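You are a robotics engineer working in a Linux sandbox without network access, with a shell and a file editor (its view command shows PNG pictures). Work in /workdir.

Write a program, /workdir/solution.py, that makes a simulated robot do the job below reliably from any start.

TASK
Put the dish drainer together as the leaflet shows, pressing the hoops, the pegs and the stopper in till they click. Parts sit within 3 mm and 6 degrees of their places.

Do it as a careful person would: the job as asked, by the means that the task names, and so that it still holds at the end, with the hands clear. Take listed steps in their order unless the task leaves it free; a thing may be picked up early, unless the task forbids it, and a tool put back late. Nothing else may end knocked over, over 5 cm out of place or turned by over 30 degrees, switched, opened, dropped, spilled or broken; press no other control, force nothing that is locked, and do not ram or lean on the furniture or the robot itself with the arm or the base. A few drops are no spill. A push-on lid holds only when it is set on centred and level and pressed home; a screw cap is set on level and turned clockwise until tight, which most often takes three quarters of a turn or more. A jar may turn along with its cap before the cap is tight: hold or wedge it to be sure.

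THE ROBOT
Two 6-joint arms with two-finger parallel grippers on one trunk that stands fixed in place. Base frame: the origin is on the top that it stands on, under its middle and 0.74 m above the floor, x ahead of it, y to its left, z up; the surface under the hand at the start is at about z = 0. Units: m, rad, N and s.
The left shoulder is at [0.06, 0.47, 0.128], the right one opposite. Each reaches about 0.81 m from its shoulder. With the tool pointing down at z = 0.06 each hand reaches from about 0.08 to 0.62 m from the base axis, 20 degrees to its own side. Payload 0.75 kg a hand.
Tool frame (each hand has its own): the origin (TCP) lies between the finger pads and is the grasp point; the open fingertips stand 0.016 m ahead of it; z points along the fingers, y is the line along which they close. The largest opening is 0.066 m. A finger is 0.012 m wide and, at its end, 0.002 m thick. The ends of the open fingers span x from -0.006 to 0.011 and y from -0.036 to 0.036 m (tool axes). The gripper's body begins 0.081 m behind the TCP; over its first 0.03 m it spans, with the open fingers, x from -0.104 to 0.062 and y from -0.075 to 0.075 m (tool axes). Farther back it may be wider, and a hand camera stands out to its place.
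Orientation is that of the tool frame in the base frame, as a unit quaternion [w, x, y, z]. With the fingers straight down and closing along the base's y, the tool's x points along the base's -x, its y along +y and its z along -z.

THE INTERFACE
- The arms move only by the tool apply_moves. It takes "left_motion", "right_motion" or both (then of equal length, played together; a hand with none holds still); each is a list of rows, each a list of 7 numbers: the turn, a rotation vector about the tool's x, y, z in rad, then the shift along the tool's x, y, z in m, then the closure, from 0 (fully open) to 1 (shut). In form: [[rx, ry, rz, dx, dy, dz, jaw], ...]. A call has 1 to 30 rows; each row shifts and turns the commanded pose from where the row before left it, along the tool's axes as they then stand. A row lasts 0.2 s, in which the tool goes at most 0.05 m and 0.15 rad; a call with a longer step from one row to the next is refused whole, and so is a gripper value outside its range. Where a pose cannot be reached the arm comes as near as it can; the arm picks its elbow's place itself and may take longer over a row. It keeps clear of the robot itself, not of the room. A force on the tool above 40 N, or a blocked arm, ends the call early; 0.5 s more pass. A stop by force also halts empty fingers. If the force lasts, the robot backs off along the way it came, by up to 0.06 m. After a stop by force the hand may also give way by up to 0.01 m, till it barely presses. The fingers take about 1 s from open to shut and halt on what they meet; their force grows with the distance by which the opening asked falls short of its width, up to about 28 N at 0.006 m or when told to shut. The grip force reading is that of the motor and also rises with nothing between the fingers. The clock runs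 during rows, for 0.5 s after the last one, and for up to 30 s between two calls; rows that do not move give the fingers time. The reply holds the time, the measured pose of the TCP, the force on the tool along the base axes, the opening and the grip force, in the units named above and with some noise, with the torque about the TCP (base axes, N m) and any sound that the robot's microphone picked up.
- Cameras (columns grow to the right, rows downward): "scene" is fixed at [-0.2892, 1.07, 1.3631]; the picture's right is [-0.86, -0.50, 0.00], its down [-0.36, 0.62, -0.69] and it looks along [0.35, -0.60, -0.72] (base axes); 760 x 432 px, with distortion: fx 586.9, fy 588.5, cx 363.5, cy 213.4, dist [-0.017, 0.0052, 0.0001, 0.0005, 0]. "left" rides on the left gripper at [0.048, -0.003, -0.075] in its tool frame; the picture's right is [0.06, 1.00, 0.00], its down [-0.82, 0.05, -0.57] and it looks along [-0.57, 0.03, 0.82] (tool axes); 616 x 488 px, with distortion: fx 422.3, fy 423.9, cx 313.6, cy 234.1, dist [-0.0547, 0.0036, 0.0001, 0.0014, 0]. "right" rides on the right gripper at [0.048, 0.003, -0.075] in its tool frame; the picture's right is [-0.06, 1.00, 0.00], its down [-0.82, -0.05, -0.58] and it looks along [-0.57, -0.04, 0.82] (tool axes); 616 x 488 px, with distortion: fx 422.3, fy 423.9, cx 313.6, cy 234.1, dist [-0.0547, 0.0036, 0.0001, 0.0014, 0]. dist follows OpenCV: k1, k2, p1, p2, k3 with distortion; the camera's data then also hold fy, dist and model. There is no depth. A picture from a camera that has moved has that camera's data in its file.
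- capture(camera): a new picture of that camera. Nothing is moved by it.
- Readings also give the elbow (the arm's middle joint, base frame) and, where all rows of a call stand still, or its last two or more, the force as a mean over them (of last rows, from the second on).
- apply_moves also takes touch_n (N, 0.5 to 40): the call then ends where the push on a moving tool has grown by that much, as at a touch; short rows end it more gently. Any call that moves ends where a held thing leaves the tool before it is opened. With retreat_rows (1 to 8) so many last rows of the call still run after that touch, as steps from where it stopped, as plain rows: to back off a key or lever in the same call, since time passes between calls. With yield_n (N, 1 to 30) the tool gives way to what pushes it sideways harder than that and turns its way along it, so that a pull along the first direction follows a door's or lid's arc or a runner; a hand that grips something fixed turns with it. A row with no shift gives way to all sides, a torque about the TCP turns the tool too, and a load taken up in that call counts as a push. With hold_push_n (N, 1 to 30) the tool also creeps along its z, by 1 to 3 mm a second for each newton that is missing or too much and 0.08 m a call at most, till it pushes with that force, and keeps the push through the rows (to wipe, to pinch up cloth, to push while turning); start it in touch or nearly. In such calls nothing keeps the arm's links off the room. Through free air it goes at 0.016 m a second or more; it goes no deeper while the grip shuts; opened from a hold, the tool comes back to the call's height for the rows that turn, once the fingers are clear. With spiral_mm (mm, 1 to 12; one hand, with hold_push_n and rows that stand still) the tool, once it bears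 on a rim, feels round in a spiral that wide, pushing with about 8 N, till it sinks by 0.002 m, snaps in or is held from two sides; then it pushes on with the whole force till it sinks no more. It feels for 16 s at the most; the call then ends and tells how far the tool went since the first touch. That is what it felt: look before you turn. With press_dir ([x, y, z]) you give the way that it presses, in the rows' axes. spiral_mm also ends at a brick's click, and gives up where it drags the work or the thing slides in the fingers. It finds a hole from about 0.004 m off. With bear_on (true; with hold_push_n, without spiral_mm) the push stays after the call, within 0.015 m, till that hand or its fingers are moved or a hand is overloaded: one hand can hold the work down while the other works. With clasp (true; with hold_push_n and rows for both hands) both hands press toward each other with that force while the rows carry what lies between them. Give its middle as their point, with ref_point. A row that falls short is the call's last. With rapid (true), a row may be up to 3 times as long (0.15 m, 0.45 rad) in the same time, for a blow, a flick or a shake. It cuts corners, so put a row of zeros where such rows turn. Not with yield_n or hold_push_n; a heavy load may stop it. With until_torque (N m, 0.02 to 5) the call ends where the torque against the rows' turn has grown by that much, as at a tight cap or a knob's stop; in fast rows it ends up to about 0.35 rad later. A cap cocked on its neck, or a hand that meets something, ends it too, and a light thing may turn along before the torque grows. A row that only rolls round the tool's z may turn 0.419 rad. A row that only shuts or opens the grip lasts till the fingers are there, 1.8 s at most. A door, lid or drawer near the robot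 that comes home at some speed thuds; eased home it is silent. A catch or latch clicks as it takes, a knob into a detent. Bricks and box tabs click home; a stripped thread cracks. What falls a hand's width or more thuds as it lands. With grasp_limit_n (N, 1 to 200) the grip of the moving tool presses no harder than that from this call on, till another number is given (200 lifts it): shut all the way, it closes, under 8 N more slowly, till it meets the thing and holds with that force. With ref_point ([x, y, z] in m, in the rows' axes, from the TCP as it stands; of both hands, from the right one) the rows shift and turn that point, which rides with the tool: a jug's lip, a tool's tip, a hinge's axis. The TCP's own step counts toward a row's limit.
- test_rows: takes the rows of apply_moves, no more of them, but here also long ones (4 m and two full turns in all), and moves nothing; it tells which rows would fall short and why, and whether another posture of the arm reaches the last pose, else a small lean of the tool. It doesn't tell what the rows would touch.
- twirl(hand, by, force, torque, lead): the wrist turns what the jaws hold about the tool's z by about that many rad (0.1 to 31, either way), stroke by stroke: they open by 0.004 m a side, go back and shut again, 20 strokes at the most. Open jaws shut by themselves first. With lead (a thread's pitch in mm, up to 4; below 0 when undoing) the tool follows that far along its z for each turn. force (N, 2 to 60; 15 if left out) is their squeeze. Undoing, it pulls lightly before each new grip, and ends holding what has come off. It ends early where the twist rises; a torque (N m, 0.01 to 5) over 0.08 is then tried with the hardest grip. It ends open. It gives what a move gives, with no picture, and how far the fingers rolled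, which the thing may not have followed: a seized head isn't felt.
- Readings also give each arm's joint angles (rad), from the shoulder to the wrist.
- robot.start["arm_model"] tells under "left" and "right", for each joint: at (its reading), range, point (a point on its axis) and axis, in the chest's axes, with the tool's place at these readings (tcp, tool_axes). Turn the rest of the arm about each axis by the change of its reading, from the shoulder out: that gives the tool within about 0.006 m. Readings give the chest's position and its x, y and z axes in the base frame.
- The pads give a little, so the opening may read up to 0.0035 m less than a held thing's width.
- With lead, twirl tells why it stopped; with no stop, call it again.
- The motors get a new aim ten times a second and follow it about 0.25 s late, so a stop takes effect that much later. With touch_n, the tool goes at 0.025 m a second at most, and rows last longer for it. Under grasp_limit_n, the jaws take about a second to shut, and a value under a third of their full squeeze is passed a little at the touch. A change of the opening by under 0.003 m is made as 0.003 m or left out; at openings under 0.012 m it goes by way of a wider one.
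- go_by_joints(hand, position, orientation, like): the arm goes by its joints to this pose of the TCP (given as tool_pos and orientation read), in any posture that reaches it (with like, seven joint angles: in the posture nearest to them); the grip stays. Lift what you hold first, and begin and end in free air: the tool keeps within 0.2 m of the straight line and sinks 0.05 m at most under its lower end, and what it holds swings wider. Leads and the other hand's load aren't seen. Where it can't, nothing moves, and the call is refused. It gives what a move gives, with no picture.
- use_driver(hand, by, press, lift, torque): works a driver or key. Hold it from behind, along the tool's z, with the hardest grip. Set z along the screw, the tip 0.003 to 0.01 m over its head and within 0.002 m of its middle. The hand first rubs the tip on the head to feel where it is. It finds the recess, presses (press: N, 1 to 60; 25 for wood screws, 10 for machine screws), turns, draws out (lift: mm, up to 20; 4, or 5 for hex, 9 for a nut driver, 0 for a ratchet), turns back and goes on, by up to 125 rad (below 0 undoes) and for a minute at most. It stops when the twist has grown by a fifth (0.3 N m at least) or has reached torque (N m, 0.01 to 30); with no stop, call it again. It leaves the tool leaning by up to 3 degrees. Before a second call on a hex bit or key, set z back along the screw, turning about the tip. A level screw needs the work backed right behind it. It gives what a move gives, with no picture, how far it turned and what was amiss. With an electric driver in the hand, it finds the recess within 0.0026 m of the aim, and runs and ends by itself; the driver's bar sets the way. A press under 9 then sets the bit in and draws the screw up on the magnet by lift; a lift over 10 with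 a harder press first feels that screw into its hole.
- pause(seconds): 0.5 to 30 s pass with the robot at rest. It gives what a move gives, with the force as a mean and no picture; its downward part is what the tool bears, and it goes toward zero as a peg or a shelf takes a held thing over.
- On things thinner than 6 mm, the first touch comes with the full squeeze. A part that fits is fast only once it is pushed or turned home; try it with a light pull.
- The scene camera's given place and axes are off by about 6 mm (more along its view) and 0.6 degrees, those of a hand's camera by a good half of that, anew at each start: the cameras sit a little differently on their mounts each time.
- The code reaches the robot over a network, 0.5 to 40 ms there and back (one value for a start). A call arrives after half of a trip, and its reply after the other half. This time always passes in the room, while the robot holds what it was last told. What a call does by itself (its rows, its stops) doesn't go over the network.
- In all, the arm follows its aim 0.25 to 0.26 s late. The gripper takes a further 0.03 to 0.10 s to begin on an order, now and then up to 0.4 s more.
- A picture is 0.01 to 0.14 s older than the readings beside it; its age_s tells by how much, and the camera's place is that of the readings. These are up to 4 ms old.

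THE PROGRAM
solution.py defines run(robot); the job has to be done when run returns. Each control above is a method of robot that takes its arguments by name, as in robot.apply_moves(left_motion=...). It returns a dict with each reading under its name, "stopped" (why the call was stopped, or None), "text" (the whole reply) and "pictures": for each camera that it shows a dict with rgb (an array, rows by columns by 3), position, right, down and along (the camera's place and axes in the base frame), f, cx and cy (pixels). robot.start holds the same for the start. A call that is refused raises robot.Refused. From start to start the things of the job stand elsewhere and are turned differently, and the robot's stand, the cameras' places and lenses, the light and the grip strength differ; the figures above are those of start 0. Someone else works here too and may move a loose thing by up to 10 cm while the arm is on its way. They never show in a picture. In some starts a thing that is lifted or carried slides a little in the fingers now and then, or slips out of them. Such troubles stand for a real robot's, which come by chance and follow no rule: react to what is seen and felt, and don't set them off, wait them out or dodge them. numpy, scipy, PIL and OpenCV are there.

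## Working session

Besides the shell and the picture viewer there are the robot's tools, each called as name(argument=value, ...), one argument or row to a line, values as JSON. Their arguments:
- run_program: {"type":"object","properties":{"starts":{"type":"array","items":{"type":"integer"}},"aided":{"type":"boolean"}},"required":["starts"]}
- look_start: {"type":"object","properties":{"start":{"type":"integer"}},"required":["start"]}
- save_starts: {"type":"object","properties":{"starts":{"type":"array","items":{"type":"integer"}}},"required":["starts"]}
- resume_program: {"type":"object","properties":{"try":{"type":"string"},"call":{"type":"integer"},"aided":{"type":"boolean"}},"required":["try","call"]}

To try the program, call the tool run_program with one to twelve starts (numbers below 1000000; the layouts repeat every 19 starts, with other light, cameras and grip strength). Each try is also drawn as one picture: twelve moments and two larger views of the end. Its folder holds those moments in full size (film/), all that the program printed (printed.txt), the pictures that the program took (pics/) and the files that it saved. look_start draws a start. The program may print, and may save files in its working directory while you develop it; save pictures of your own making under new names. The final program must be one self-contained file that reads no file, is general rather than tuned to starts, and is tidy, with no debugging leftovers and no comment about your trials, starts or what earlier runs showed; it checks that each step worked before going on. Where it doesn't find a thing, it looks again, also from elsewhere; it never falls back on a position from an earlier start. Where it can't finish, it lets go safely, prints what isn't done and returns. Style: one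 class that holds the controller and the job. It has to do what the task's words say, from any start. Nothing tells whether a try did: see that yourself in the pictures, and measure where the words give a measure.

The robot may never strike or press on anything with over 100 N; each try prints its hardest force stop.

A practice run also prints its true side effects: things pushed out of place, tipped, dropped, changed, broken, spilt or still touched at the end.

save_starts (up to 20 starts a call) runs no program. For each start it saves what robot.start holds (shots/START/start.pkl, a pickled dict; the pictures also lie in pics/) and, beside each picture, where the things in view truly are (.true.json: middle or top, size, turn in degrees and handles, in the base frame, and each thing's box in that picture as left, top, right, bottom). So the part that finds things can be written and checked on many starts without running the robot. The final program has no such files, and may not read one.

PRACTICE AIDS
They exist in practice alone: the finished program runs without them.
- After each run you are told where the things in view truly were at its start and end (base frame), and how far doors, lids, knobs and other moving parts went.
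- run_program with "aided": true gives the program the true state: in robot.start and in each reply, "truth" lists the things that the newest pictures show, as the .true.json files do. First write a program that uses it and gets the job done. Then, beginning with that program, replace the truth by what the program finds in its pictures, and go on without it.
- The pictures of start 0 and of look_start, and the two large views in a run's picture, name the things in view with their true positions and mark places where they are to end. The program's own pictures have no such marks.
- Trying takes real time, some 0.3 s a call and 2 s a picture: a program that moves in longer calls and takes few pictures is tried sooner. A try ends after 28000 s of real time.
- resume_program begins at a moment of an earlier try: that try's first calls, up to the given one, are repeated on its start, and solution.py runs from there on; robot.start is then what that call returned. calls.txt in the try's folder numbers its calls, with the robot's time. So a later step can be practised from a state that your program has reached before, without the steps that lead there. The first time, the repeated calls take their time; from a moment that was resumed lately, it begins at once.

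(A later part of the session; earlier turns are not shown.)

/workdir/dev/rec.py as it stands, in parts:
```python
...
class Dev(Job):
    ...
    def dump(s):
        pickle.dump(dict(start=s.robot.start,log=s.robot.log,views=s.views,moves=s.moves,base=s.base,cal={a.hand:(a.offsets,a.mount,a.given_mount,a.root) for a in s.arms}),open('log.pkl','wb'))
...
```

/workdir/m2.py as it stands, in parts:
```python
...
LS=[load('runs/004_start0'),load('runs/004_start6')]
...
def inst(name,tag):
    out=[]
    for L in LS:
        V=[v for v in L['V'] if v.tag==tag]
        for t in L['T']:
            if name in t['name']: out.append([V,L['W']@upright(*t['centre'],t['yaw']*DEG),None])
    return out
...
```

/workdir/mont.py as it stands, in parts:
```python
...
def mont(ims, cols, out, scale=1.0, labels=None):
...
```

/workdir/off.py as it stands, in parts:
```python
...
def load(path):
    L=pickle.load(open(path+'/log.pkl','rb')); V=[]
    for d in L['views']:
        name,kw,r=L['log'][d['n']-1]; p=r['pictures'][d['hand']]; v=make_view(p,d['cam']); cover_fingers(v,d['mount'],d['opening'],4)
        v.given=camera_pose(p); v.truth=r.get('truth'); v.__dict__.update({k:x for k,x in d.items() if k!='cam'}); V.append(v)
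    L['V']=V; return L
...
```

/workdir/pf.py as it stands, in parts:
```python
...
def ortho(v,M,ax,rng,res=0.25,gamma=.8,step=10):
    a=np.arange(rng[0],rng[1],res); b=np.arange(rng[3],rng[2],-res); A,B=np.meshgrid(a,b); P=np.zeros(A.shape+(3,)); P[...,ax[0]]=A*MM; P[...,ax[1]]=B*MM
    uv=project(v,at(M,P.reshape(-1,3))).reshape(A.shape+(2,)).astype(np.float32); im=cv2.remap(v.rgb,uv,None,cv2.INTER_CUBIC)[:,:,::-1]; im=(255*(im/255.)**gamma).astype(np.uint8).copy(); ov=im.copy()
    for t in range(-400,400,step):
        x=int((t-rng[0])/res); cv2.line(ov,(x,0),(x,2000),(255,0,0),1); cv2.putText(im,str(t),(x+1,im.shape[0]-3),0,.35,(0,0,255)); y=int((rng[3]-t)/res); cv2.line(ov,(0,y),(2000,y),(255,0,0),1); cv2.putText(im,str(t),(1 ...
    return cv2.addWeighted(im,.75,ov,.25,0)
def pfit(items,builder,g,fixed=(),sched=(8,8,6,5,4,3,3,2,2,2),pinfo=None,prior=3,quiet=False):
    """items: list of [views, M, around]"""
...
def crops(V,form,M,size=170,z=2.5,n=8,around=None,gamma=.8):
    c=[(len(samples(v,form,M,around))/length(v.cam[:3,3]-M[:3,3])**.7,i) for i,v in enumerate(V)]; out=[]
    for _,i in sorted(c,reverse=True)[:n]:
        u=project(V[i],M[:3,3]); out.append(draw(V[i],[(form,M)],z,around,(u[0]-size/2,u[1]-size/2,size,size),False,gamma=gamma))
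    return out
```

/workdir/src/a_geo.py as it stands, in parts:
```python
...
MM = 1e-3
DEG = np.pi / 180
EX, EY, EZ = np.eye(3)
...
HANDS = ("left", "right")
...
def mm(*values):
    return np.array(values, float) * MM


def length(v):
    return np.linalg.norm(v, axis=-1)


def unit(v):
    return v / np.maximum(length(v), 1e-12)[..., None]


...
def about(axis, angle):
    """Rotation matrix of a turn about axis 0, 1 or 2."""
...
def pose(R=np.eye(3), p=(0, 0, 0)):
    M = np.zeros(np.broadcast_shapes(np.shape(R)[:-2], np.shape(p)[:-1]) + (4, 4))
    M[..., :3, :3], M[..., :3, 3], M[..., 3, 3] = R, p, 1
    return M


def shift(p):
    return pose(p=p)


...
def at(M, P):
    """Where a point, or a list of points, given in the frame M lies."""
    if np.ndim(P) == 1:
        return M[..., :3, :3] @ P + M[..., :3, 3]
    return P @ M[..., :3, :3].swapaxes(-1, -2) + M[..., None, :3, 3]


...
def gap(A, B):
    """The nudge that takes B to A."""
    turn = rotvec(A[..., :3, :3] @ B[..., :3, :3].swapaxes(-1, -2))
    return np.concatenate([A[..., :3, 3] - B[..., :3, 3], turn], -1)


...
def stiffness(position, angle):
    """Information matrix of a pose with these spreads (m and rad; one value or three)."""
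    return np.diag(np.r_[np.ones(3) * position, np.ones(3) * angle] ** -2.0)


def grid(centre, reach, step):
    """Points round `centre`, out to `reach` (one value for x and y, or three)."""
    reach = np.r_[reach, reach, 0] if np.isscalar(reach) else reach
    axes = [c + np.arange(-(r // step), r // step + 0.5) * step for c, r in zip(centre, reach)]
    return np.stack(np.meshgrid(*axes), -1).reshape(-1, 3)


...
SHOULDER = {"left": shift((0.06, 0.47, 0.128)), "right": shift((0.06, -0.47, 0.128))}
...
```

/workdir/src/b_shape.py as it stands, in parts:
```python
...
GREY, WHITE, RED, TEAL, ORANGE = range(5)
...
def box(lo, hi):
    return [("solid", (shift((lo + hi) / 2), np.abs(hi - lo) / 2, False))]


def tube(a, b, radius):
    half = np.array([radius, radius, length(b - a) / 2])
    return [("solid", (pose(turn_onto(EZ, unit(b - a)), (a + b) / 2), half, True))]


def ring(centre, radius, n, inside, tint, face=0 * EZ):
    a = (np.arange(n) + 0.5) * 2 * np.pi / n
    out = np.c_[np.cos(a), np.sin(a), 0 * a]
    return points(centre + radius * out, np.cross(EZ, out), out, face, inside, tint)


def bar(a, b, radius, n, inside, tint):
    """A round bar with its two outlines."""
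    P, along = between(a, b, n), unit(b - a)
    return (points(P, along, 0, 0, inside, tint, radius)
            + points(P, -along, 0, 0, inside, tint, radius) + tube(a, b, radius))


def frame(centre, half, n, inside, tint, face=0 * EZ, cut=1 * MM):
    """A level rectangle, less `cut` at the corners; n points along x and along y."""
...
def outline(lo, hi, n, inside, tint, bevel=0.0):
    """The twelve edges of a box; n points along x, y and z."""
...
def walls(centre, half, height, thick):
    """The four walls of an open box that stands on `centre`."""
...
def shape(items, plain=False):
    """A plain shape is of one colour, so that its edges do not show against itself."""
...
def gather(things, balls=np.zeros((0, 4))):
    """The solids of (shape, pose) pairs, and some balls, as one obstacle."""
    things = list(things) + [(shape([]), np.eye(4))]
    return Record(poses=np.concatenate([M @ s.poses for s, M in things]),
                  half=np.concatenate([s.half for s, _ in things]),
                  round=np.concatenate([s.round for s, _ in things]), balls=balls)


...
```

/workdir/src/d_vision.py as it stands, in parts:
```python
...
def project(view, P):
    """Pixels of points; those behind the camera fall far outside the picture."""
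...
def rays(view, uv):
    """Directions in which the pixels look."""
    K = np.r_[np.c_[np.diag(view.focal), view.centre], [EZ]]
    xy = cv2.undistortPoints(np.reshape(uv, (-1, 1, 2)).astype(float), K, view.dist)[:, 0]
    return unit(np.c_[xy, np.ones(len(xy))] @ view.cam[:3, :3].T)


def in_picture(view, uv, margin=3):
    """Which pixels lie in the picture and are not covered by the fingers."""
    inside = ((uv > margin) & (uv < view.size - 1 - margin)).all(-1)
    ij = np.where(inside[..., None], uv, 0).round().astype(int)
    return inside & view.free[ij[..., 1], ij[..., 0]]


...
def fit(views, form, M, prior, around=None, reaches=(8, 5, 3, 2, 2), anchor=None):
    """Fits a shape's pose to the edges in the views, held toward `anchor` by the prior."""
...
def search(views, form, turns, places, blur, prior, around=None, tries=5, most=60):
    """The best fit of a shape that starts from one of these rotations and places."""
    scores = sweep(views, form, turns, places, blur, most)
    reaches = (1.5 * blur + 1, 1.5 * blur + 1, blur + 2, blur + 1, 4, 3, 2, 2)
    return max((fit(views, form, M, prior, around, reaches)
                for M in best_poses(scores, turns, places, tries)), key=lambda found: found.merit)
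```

View /workdir/v/low.png

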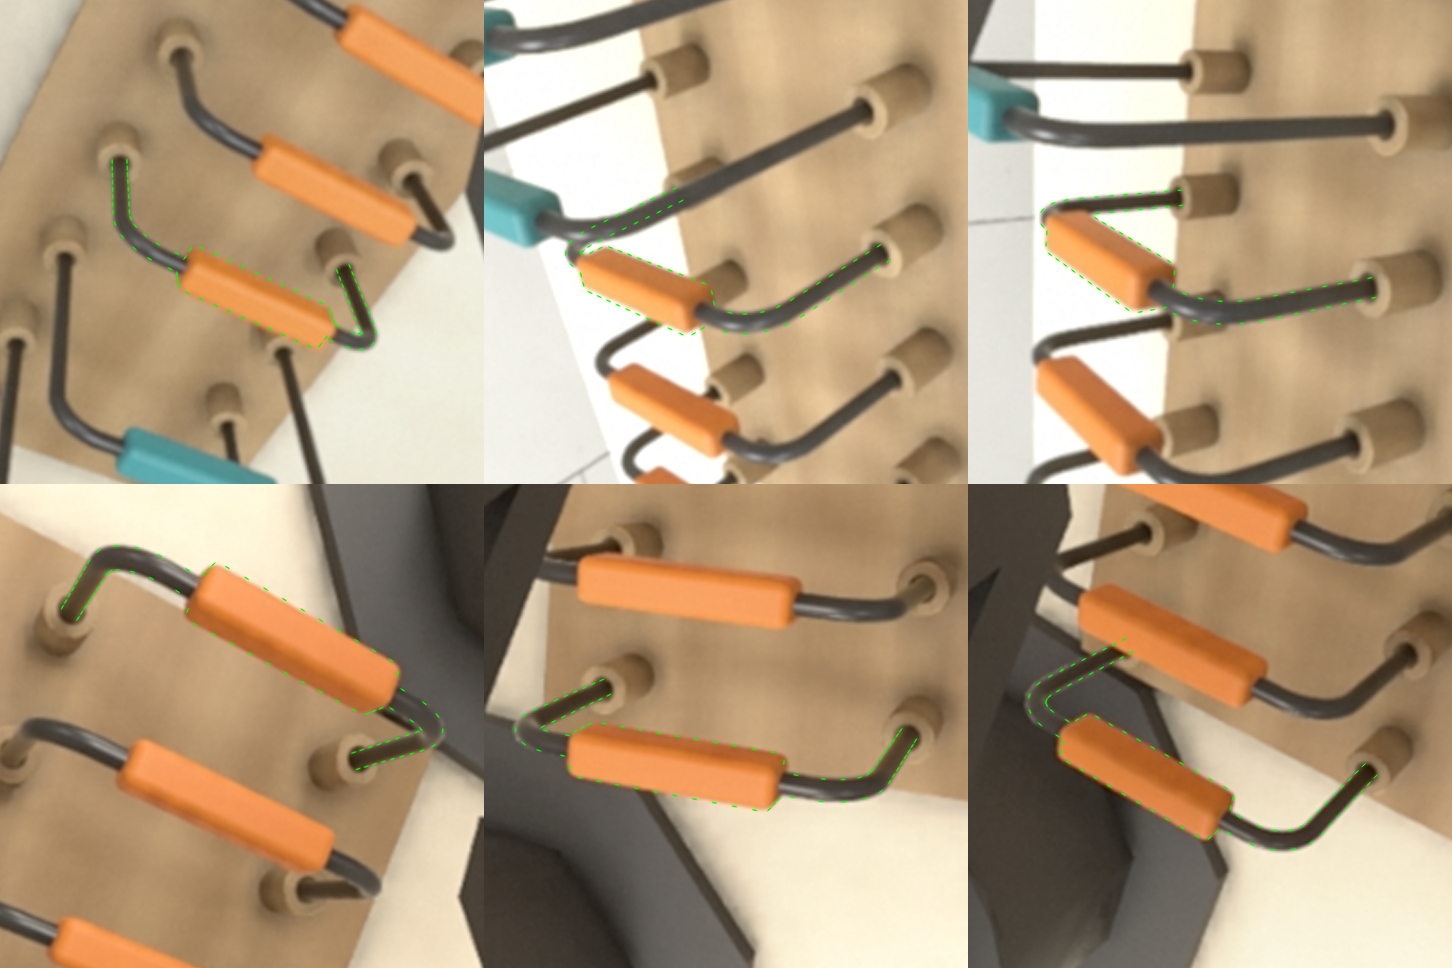

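```bash
cd /workdir && cat > m3.py <<'E'
from m2 import *
def peg(g):
    return shape(bar(mm(0,0,-36),mm(0,0,g.z-1.5),g.r*MM,16,1,WHITE)+ring(mm(0,0,g.z),g.rt*MM,12,1,WHITE,EZ)+tube(mm(0,0,0),mm(0,0,g.z),(g.rt-.3)*MM),True)
def div(g):
    it=box(mm(-g.w,-g.t,-57),mm(g.w,g.t,g.z1))+outline(mm(-g.w,-g.t,-57),mm(g.w,g.t,g.z1),(8,1,16),1,TEAL,.1*MM)
    it+=box(mm(-g.tw,-g.tt,g.z2),mm(g.tw,g.tt,g.z3))+outline(mm(-g.tw,-g.tt,g.z2),mm(g.tw,g.tt,g.z3),(8,2,6),1,TEAL,.4*MM)
    return shape(it,True)
if __name__=='__main__':
    I=inst('peg','tray'); g=dict(z=52.5,r=6.4,rt=6)
    for rep in range(2): g=pfit(I,peg,g,fixed=('z',),sched=(6,5,4,3,3,2,2),pinfo=stiffness(.003,.05))
    S=peg(Record(**g))
    for it,t in zip(I,inst('peg','tray')): print(gap(it[1],t[1])*np.r_[1e3,1e3,1e3,57,57,57])
    ims=crops(I[0][0],S,I[0][1],220,2.2,2)+crops(I[-1][0],S,I[-1][1],220,2.2,1)
    I=inst('divider','tray'); g=dict(w=23.5,t=1.7,z1=32,tw=16,tt=4,z2=32,z3=57)
    for it in I: it[2]=gather([(shape(box(mm(-19,-7,-60),mm(19,7,-42))),it[1])])
    for rep in range(2): g=pfit(I,div,g,fixed=('z3',),sched=(6,5,4,3,3,2,2),pinfo=stiffness(.003,.05))
    S=div(Record(**g))
    for it,t in zip(I,inst('divider','tray')): print(gap(it[1],t[1])*np.r_[1e3,1e3,1e3,57,57,57])
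    ims+=crops(I[0][0],S,I[0][1],220,2.2,2)+crops(I[-1][0],S,I[-1][1],220,2.2,1)
    mont(ims,3,'v/a.png')
E
time python3 m3.py
```

```text
inl 0.89 n 3231 sd 0.31 z=52.50 r=6.59 rt=6.45
inl 0.89 n 3230 sd 0.31 z=52.50 r=6.59 rt=6.49
[-0.46  0.19 -5.03 -0.07 -0.03 -0.  ]
[-0.25  0.07 -4.86 -0.03 -0.08 -0.  ]
[-0.33 -0.16 -5.11 -0.09 -0.05  0.  ]
[-0.26 -0.14 -5.31 -0.1   0.09  0.  ]
[-0.85 -0.29 -5.17  0.08 -0.03  0.  ]
[-0.46 -1.16 -5.42  0.12 -0.05 -0.  ]
[-0.03 -1.09 -4.94  0.08  0.   -0.  ]
[-0.68 -1.1  -4.98  0.02 -0.06 -0.  ]
inl 0.90 n 2318 sd 0.37 w=23.24 t=1.60 z1=33.16(0.16) tw=14.51 tt=3.99 z2=34.36(0.44) z3=57.00
inl 0.90 n 2372 sd 0.37 w=23.23 t=1.61 z1=33.27(0.15) tw=14.53 tt=4.00 z2=35.21(0.25) z3=57.00
[-0.57 -0.06 -2.12  0.08 -0.05 -0.09]
[-0.61  0.09 -2.02  0.05  0.12 -0.42]
[-0.73 -1.22 -2.05 -0.13 -0.14 -0.8 ]
[-0.95 -0.38 -1.9   0.01  0.01 -0.65]
real	0m7.656s
user	0m9.072s
sys	0m1.224s
```

View /workdir/v/a.png

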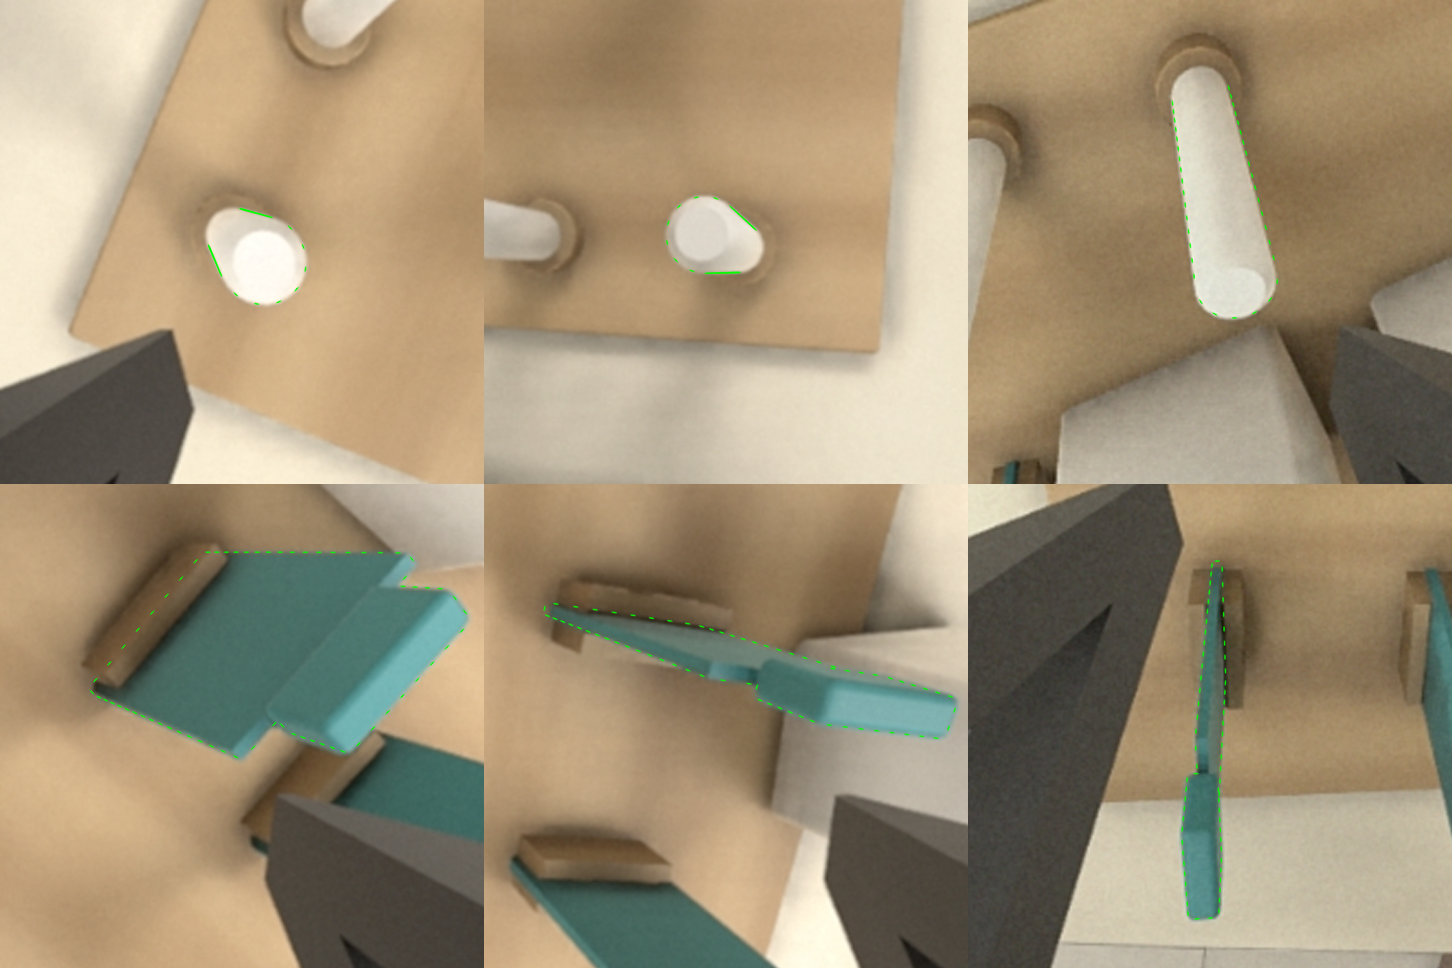

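```bash
cd /workdir && cat > m4.py <<'E'
from m2 import *
def holder(g):
    h=mm(g.x,g.y); it=walls(mm(0,0,g.z0),h,(47.5-g.z0)*MM,2*MM)+box(np.r_[-h,g.z0*MM],np.r_[h,(g.z0+3)*MM])
    it+=outline(np.r_[-h,g.z0*MM],np.r_[h,47.5*MM],(8,10,12),1,WHITE,.3*MM)
    it+=frame(mm(0,0,47.5),h-g.t*MM,(8,10),-1,GREY,cut=3*MM)
    return shape(it)
if __name__=='__main__':
    I=inst('holder','tray'); g=dict(x=27,y=36,z0=-47.5,t=2)
    for it in I:
        it[1]=fit(it[0],holder(Record(**g)),it[1],stiffness(.004,.2),reaches=(20,14,10,8,6,4,3,2)).pose
    for rep in range(2): g=pfit(I,holder,g,sched=(6,5,4,3,3,2,2),pinfo=stiffness(.003,.05))
    S=holder(Record(**g)); ims=[]
    for it,t in zip(I,inst('holder','tray')): print(gap(it[1],t[1])*np.r_[1e3,1e3,1e3,57,57,57]); ims+=crops(it[0],S,it[1],260,1.6,3)
    pickle.dump([it[1] for it in I],open('holders.pkl','wb'))
    mont(ims,4,'v/a.png')
E
time python3 m4.py
```

```text
inl 0.77 n 3010 sd 0.47 x=26.74 y=35.53 z0=-47.10(0.18) t=2.44
inl 0.77 n 3010 sd 0.47 x=26.74 y=35.53 z0=-47.11(0.18) t=2.44
[-0.49 -0.31 -2.35  9.85 -0.02  0.48]
[-0.9  -0.59 -2.2  -0.23  0.13  0.  ]
[-0.45 -1.3  -2.54  0.04  0.18  0.1 ]
[-0.97 -1.51 -2.48  0.03  0.   -0.1 ]
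real	0m4.770s
user	0m5.167s
sys	0m1.125s
```

View /workdir/v/a.png

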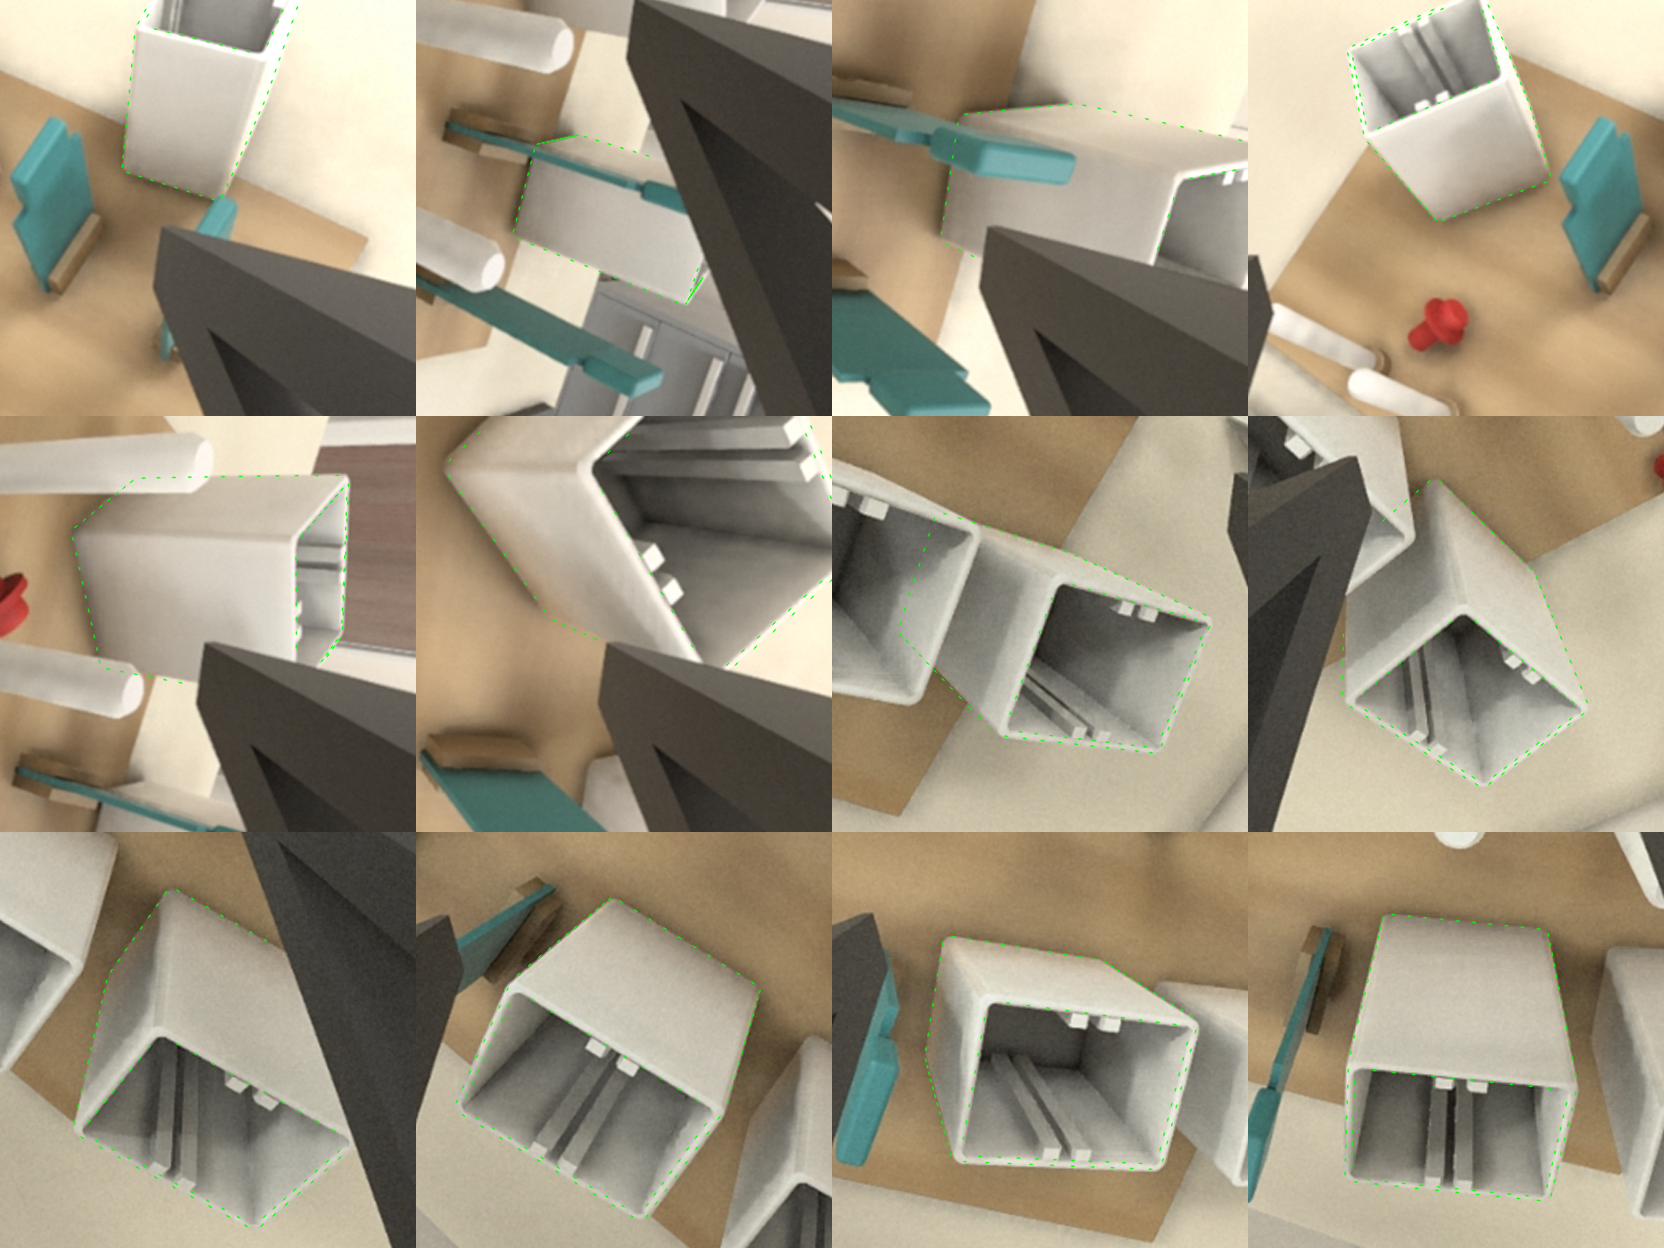

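```bash
cd /workdir && cat > m5.py <<'E'
from m2 import *
for L in LS: print([(L['cal'][h][3][:3,3]-SHOULDER[h][:3,3])/MM for h in HANDS])
H=pickle.load(open('holders.pkl','rb')); ims=[]
for L,M in ((LS[0],H[1]),(LS[1],H[2]),(LS[1],H[3])):
    V=[v for v in L['V'] if v.tag=='tray']; T=M@shift(mm(0,0,47.5))
    c=[(length(v.cam[:3,3]-T[:3,3])/max(unit(v.cam[:3,3]-T[:3,3])[2],.1),i) for i,v in enumerate(V) if in_picture(v,project(v,at(T,mm(27,0,0,-27,0,0).reshape(-1,3)))).all()]
    for _,i in sorted(c)[:2]: ims.append(ortho(V[i],T,(0,1),(-32,32,-40,40),0.13,1.3,5))
mont(ims,3,'v/a.png')
E
time python3 m5.py
```

```text
[array([1.61, 1.75, 1.03]), array([-1.61, -1.75, -1.61])]
[array([-0.05,  2.41, -0.91]), array([ 0.05, -2.41, -1.01])]
real	0m2.480s
user	0m1.535s
sys	0m1.394s
```

View /workdir/v/a.png

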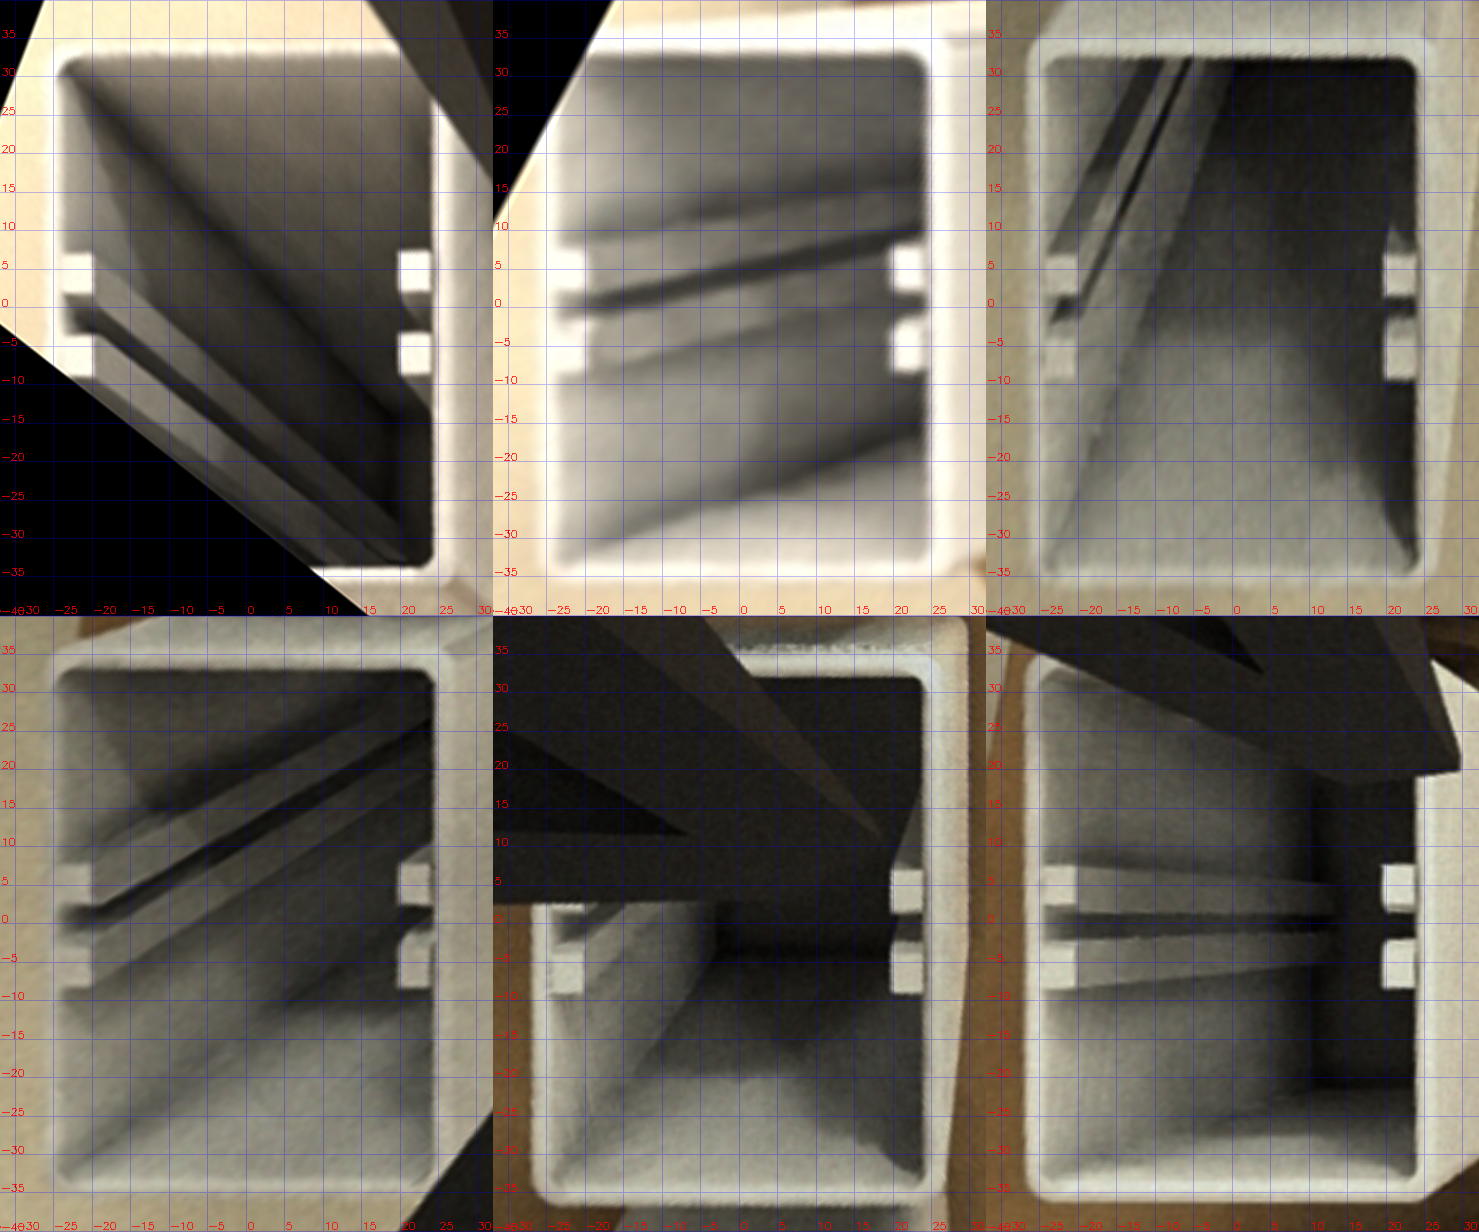

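```bash
cd /workdir && cat > m6.py <<'E'
from m2 import *
def cyl(z0,z1,r,n,m,tint): return bar(mm(0,0,z0+.5),mm(0,0,z1-.5),r*MM,n,1,tint)+ring(mm(0,0,z0),r*MM,m,1,tint,-EZ)+ring(mm(0,0,z1),r*MM,m,1,tint,EZ)
def stopper(g):
    return shape(cyl(g.z0,g.f0,g.rp,3,16,RED)+cyl(g.f0,g.f1,g.rf,1,28,RED)+cyl(g.f1,17,g.rk,6,16,RED),True)
def blob(v):
    r=v.smooth; m=((r[...,0]>2.0*r[...,1]+10)&(r[...,0]>2*r[...,2])&v.free).astype(np.uint8); n,lab,st,c=cv2.connectedComponentsWithStats(m)
    if n<2: return None
    i=1+np.argmax(st[1:,4]); return c[i] if st[i,4]>150 else None
if __name__=='__main__':
  I=[]; g=dict(z0=-17,f0=-7,f1=-3,rp=8.7,rf=14,rk=7)
  for L in LS:
    V=[v for v in L['V'] if v.tag=='tray']; A=np.zeros((3,3)); b=np.zeros(3)
    for v in V:
        c=blob(v)
        if c is not None: d=rays(v,c)[0]; P=np.eye(3)-np.outer(d,d); A+=P; b+=P@v.cam[:3,3]
    p=np.linalg.solve(A,b); print(p/MM)
    turns=about(2,np.arange(0,360,15)*DEG)@about(1,109*DEG)
    f=search(V,stopper(Record(**g)),turns,grid(p,mm(6,6,4),.002),3,stiffness(.005,.2)); print(f.hits,f.share,f.pose[:3,3]/MM,f.pose[:3,2]); I.append([V,f.pose,None])
  for rep in range(3): g=pfit(I,stopper,g,sched=(4,3,3,2,2),pinfo=stiffness(.003,.05))
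  S=stopper(Record(**g)); ims=[]
  for it in I: ims+=crops(it[0],S,it[1],90,4,6); print(it[1][:3,3]/MM,np.arccos(it[1][2,2])/DEG)
  mont(ims,4,'v/a.png')
E
time python3 m6.py
```

```text
[ 400.74 -221.6    18.  ]
401 0.6819727891156463 [ 401.92 -220.37   18.91] [ 0.49  0.82 -0.29]
[ 440.41 -181.09   10.68]
269 0.41965678627145087 [ 439.35 -181.33   11.37] [-0.88  0.43 -0.22]
inl 0.72 n 1185 sd 0.46 z0=-15.45 f0=-6.79(0.15) f1=-3.54(0.19) rp=8.75 rf=13.63 rk=6.83
inl 0.72 n 1185 sd 0.45 z0=-15.46 f0=-6.74(0.15) f1=-3.65(0.20) rp=8.73 rf=13.66 rk=6.83
inl 0.72 n 1178 sd 0.45 z0=-15.44 f0=-6.74(0.16) f1=-3.64(0.20) rp=8.71 rf=13.66 rk=6.84
[ 401.78 -220.41   19.39] 110.78112027139734
[ 439.92 -181.67   11.84] 93.12156986422231
real	0m10.132s
user	0m8.131s
sys	0m2.112s
```

View /workdir/v/a.png

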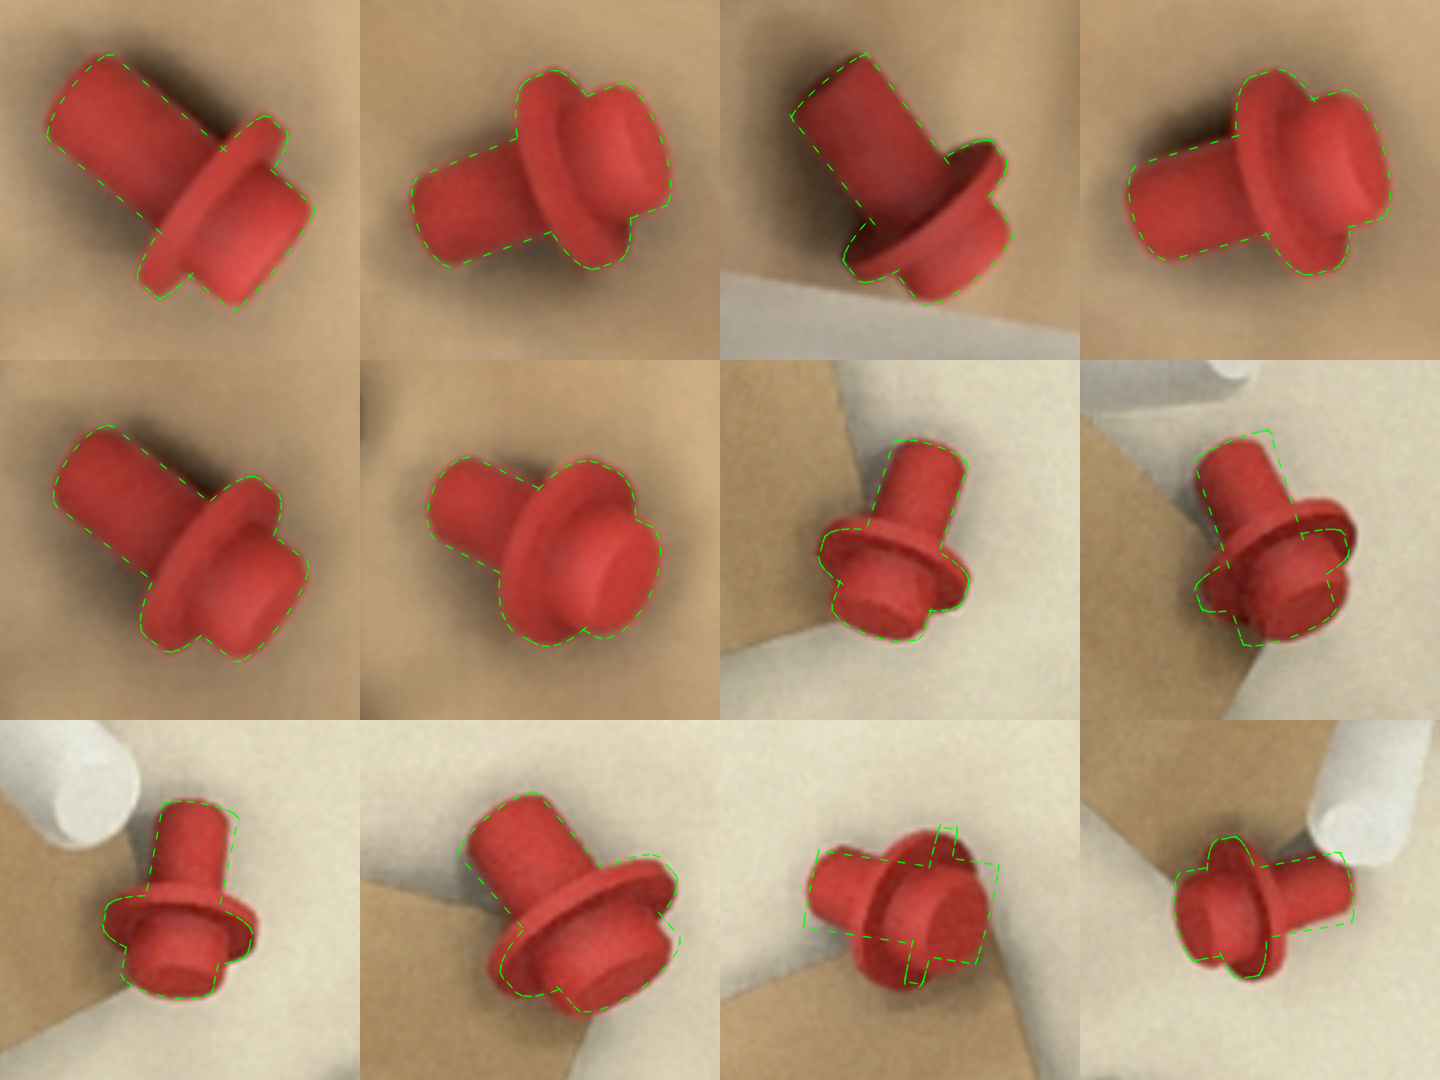

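```bash
cd /workdir && cat > m7.py <<'E'
from m2 import *
ims=[]
for L in LS: ims+=[v.rgb[:,:,::-1] for v in L['V'] if v.tag=='leaflet']
mont(ims,4,'v/a.png',0.75)
ims=[]
for L in LS:
    for tag,rng in (('tray',(150,620,-480,-100)),('rack',(120,600,260,520))):
        V=[v for v in L['V'] if v.tag==tag][:3]
        for v in V[:2]: ims.append(ortho(v,L['W']@shift(mm(0,0,7)),(0,1),rng,1,.8,50))
mont(ims,4,'v/b.png')
E
time python3 m7.py
```

```text
real	0m2.756s
user	0m1.559s
sys	0m1.365s
```

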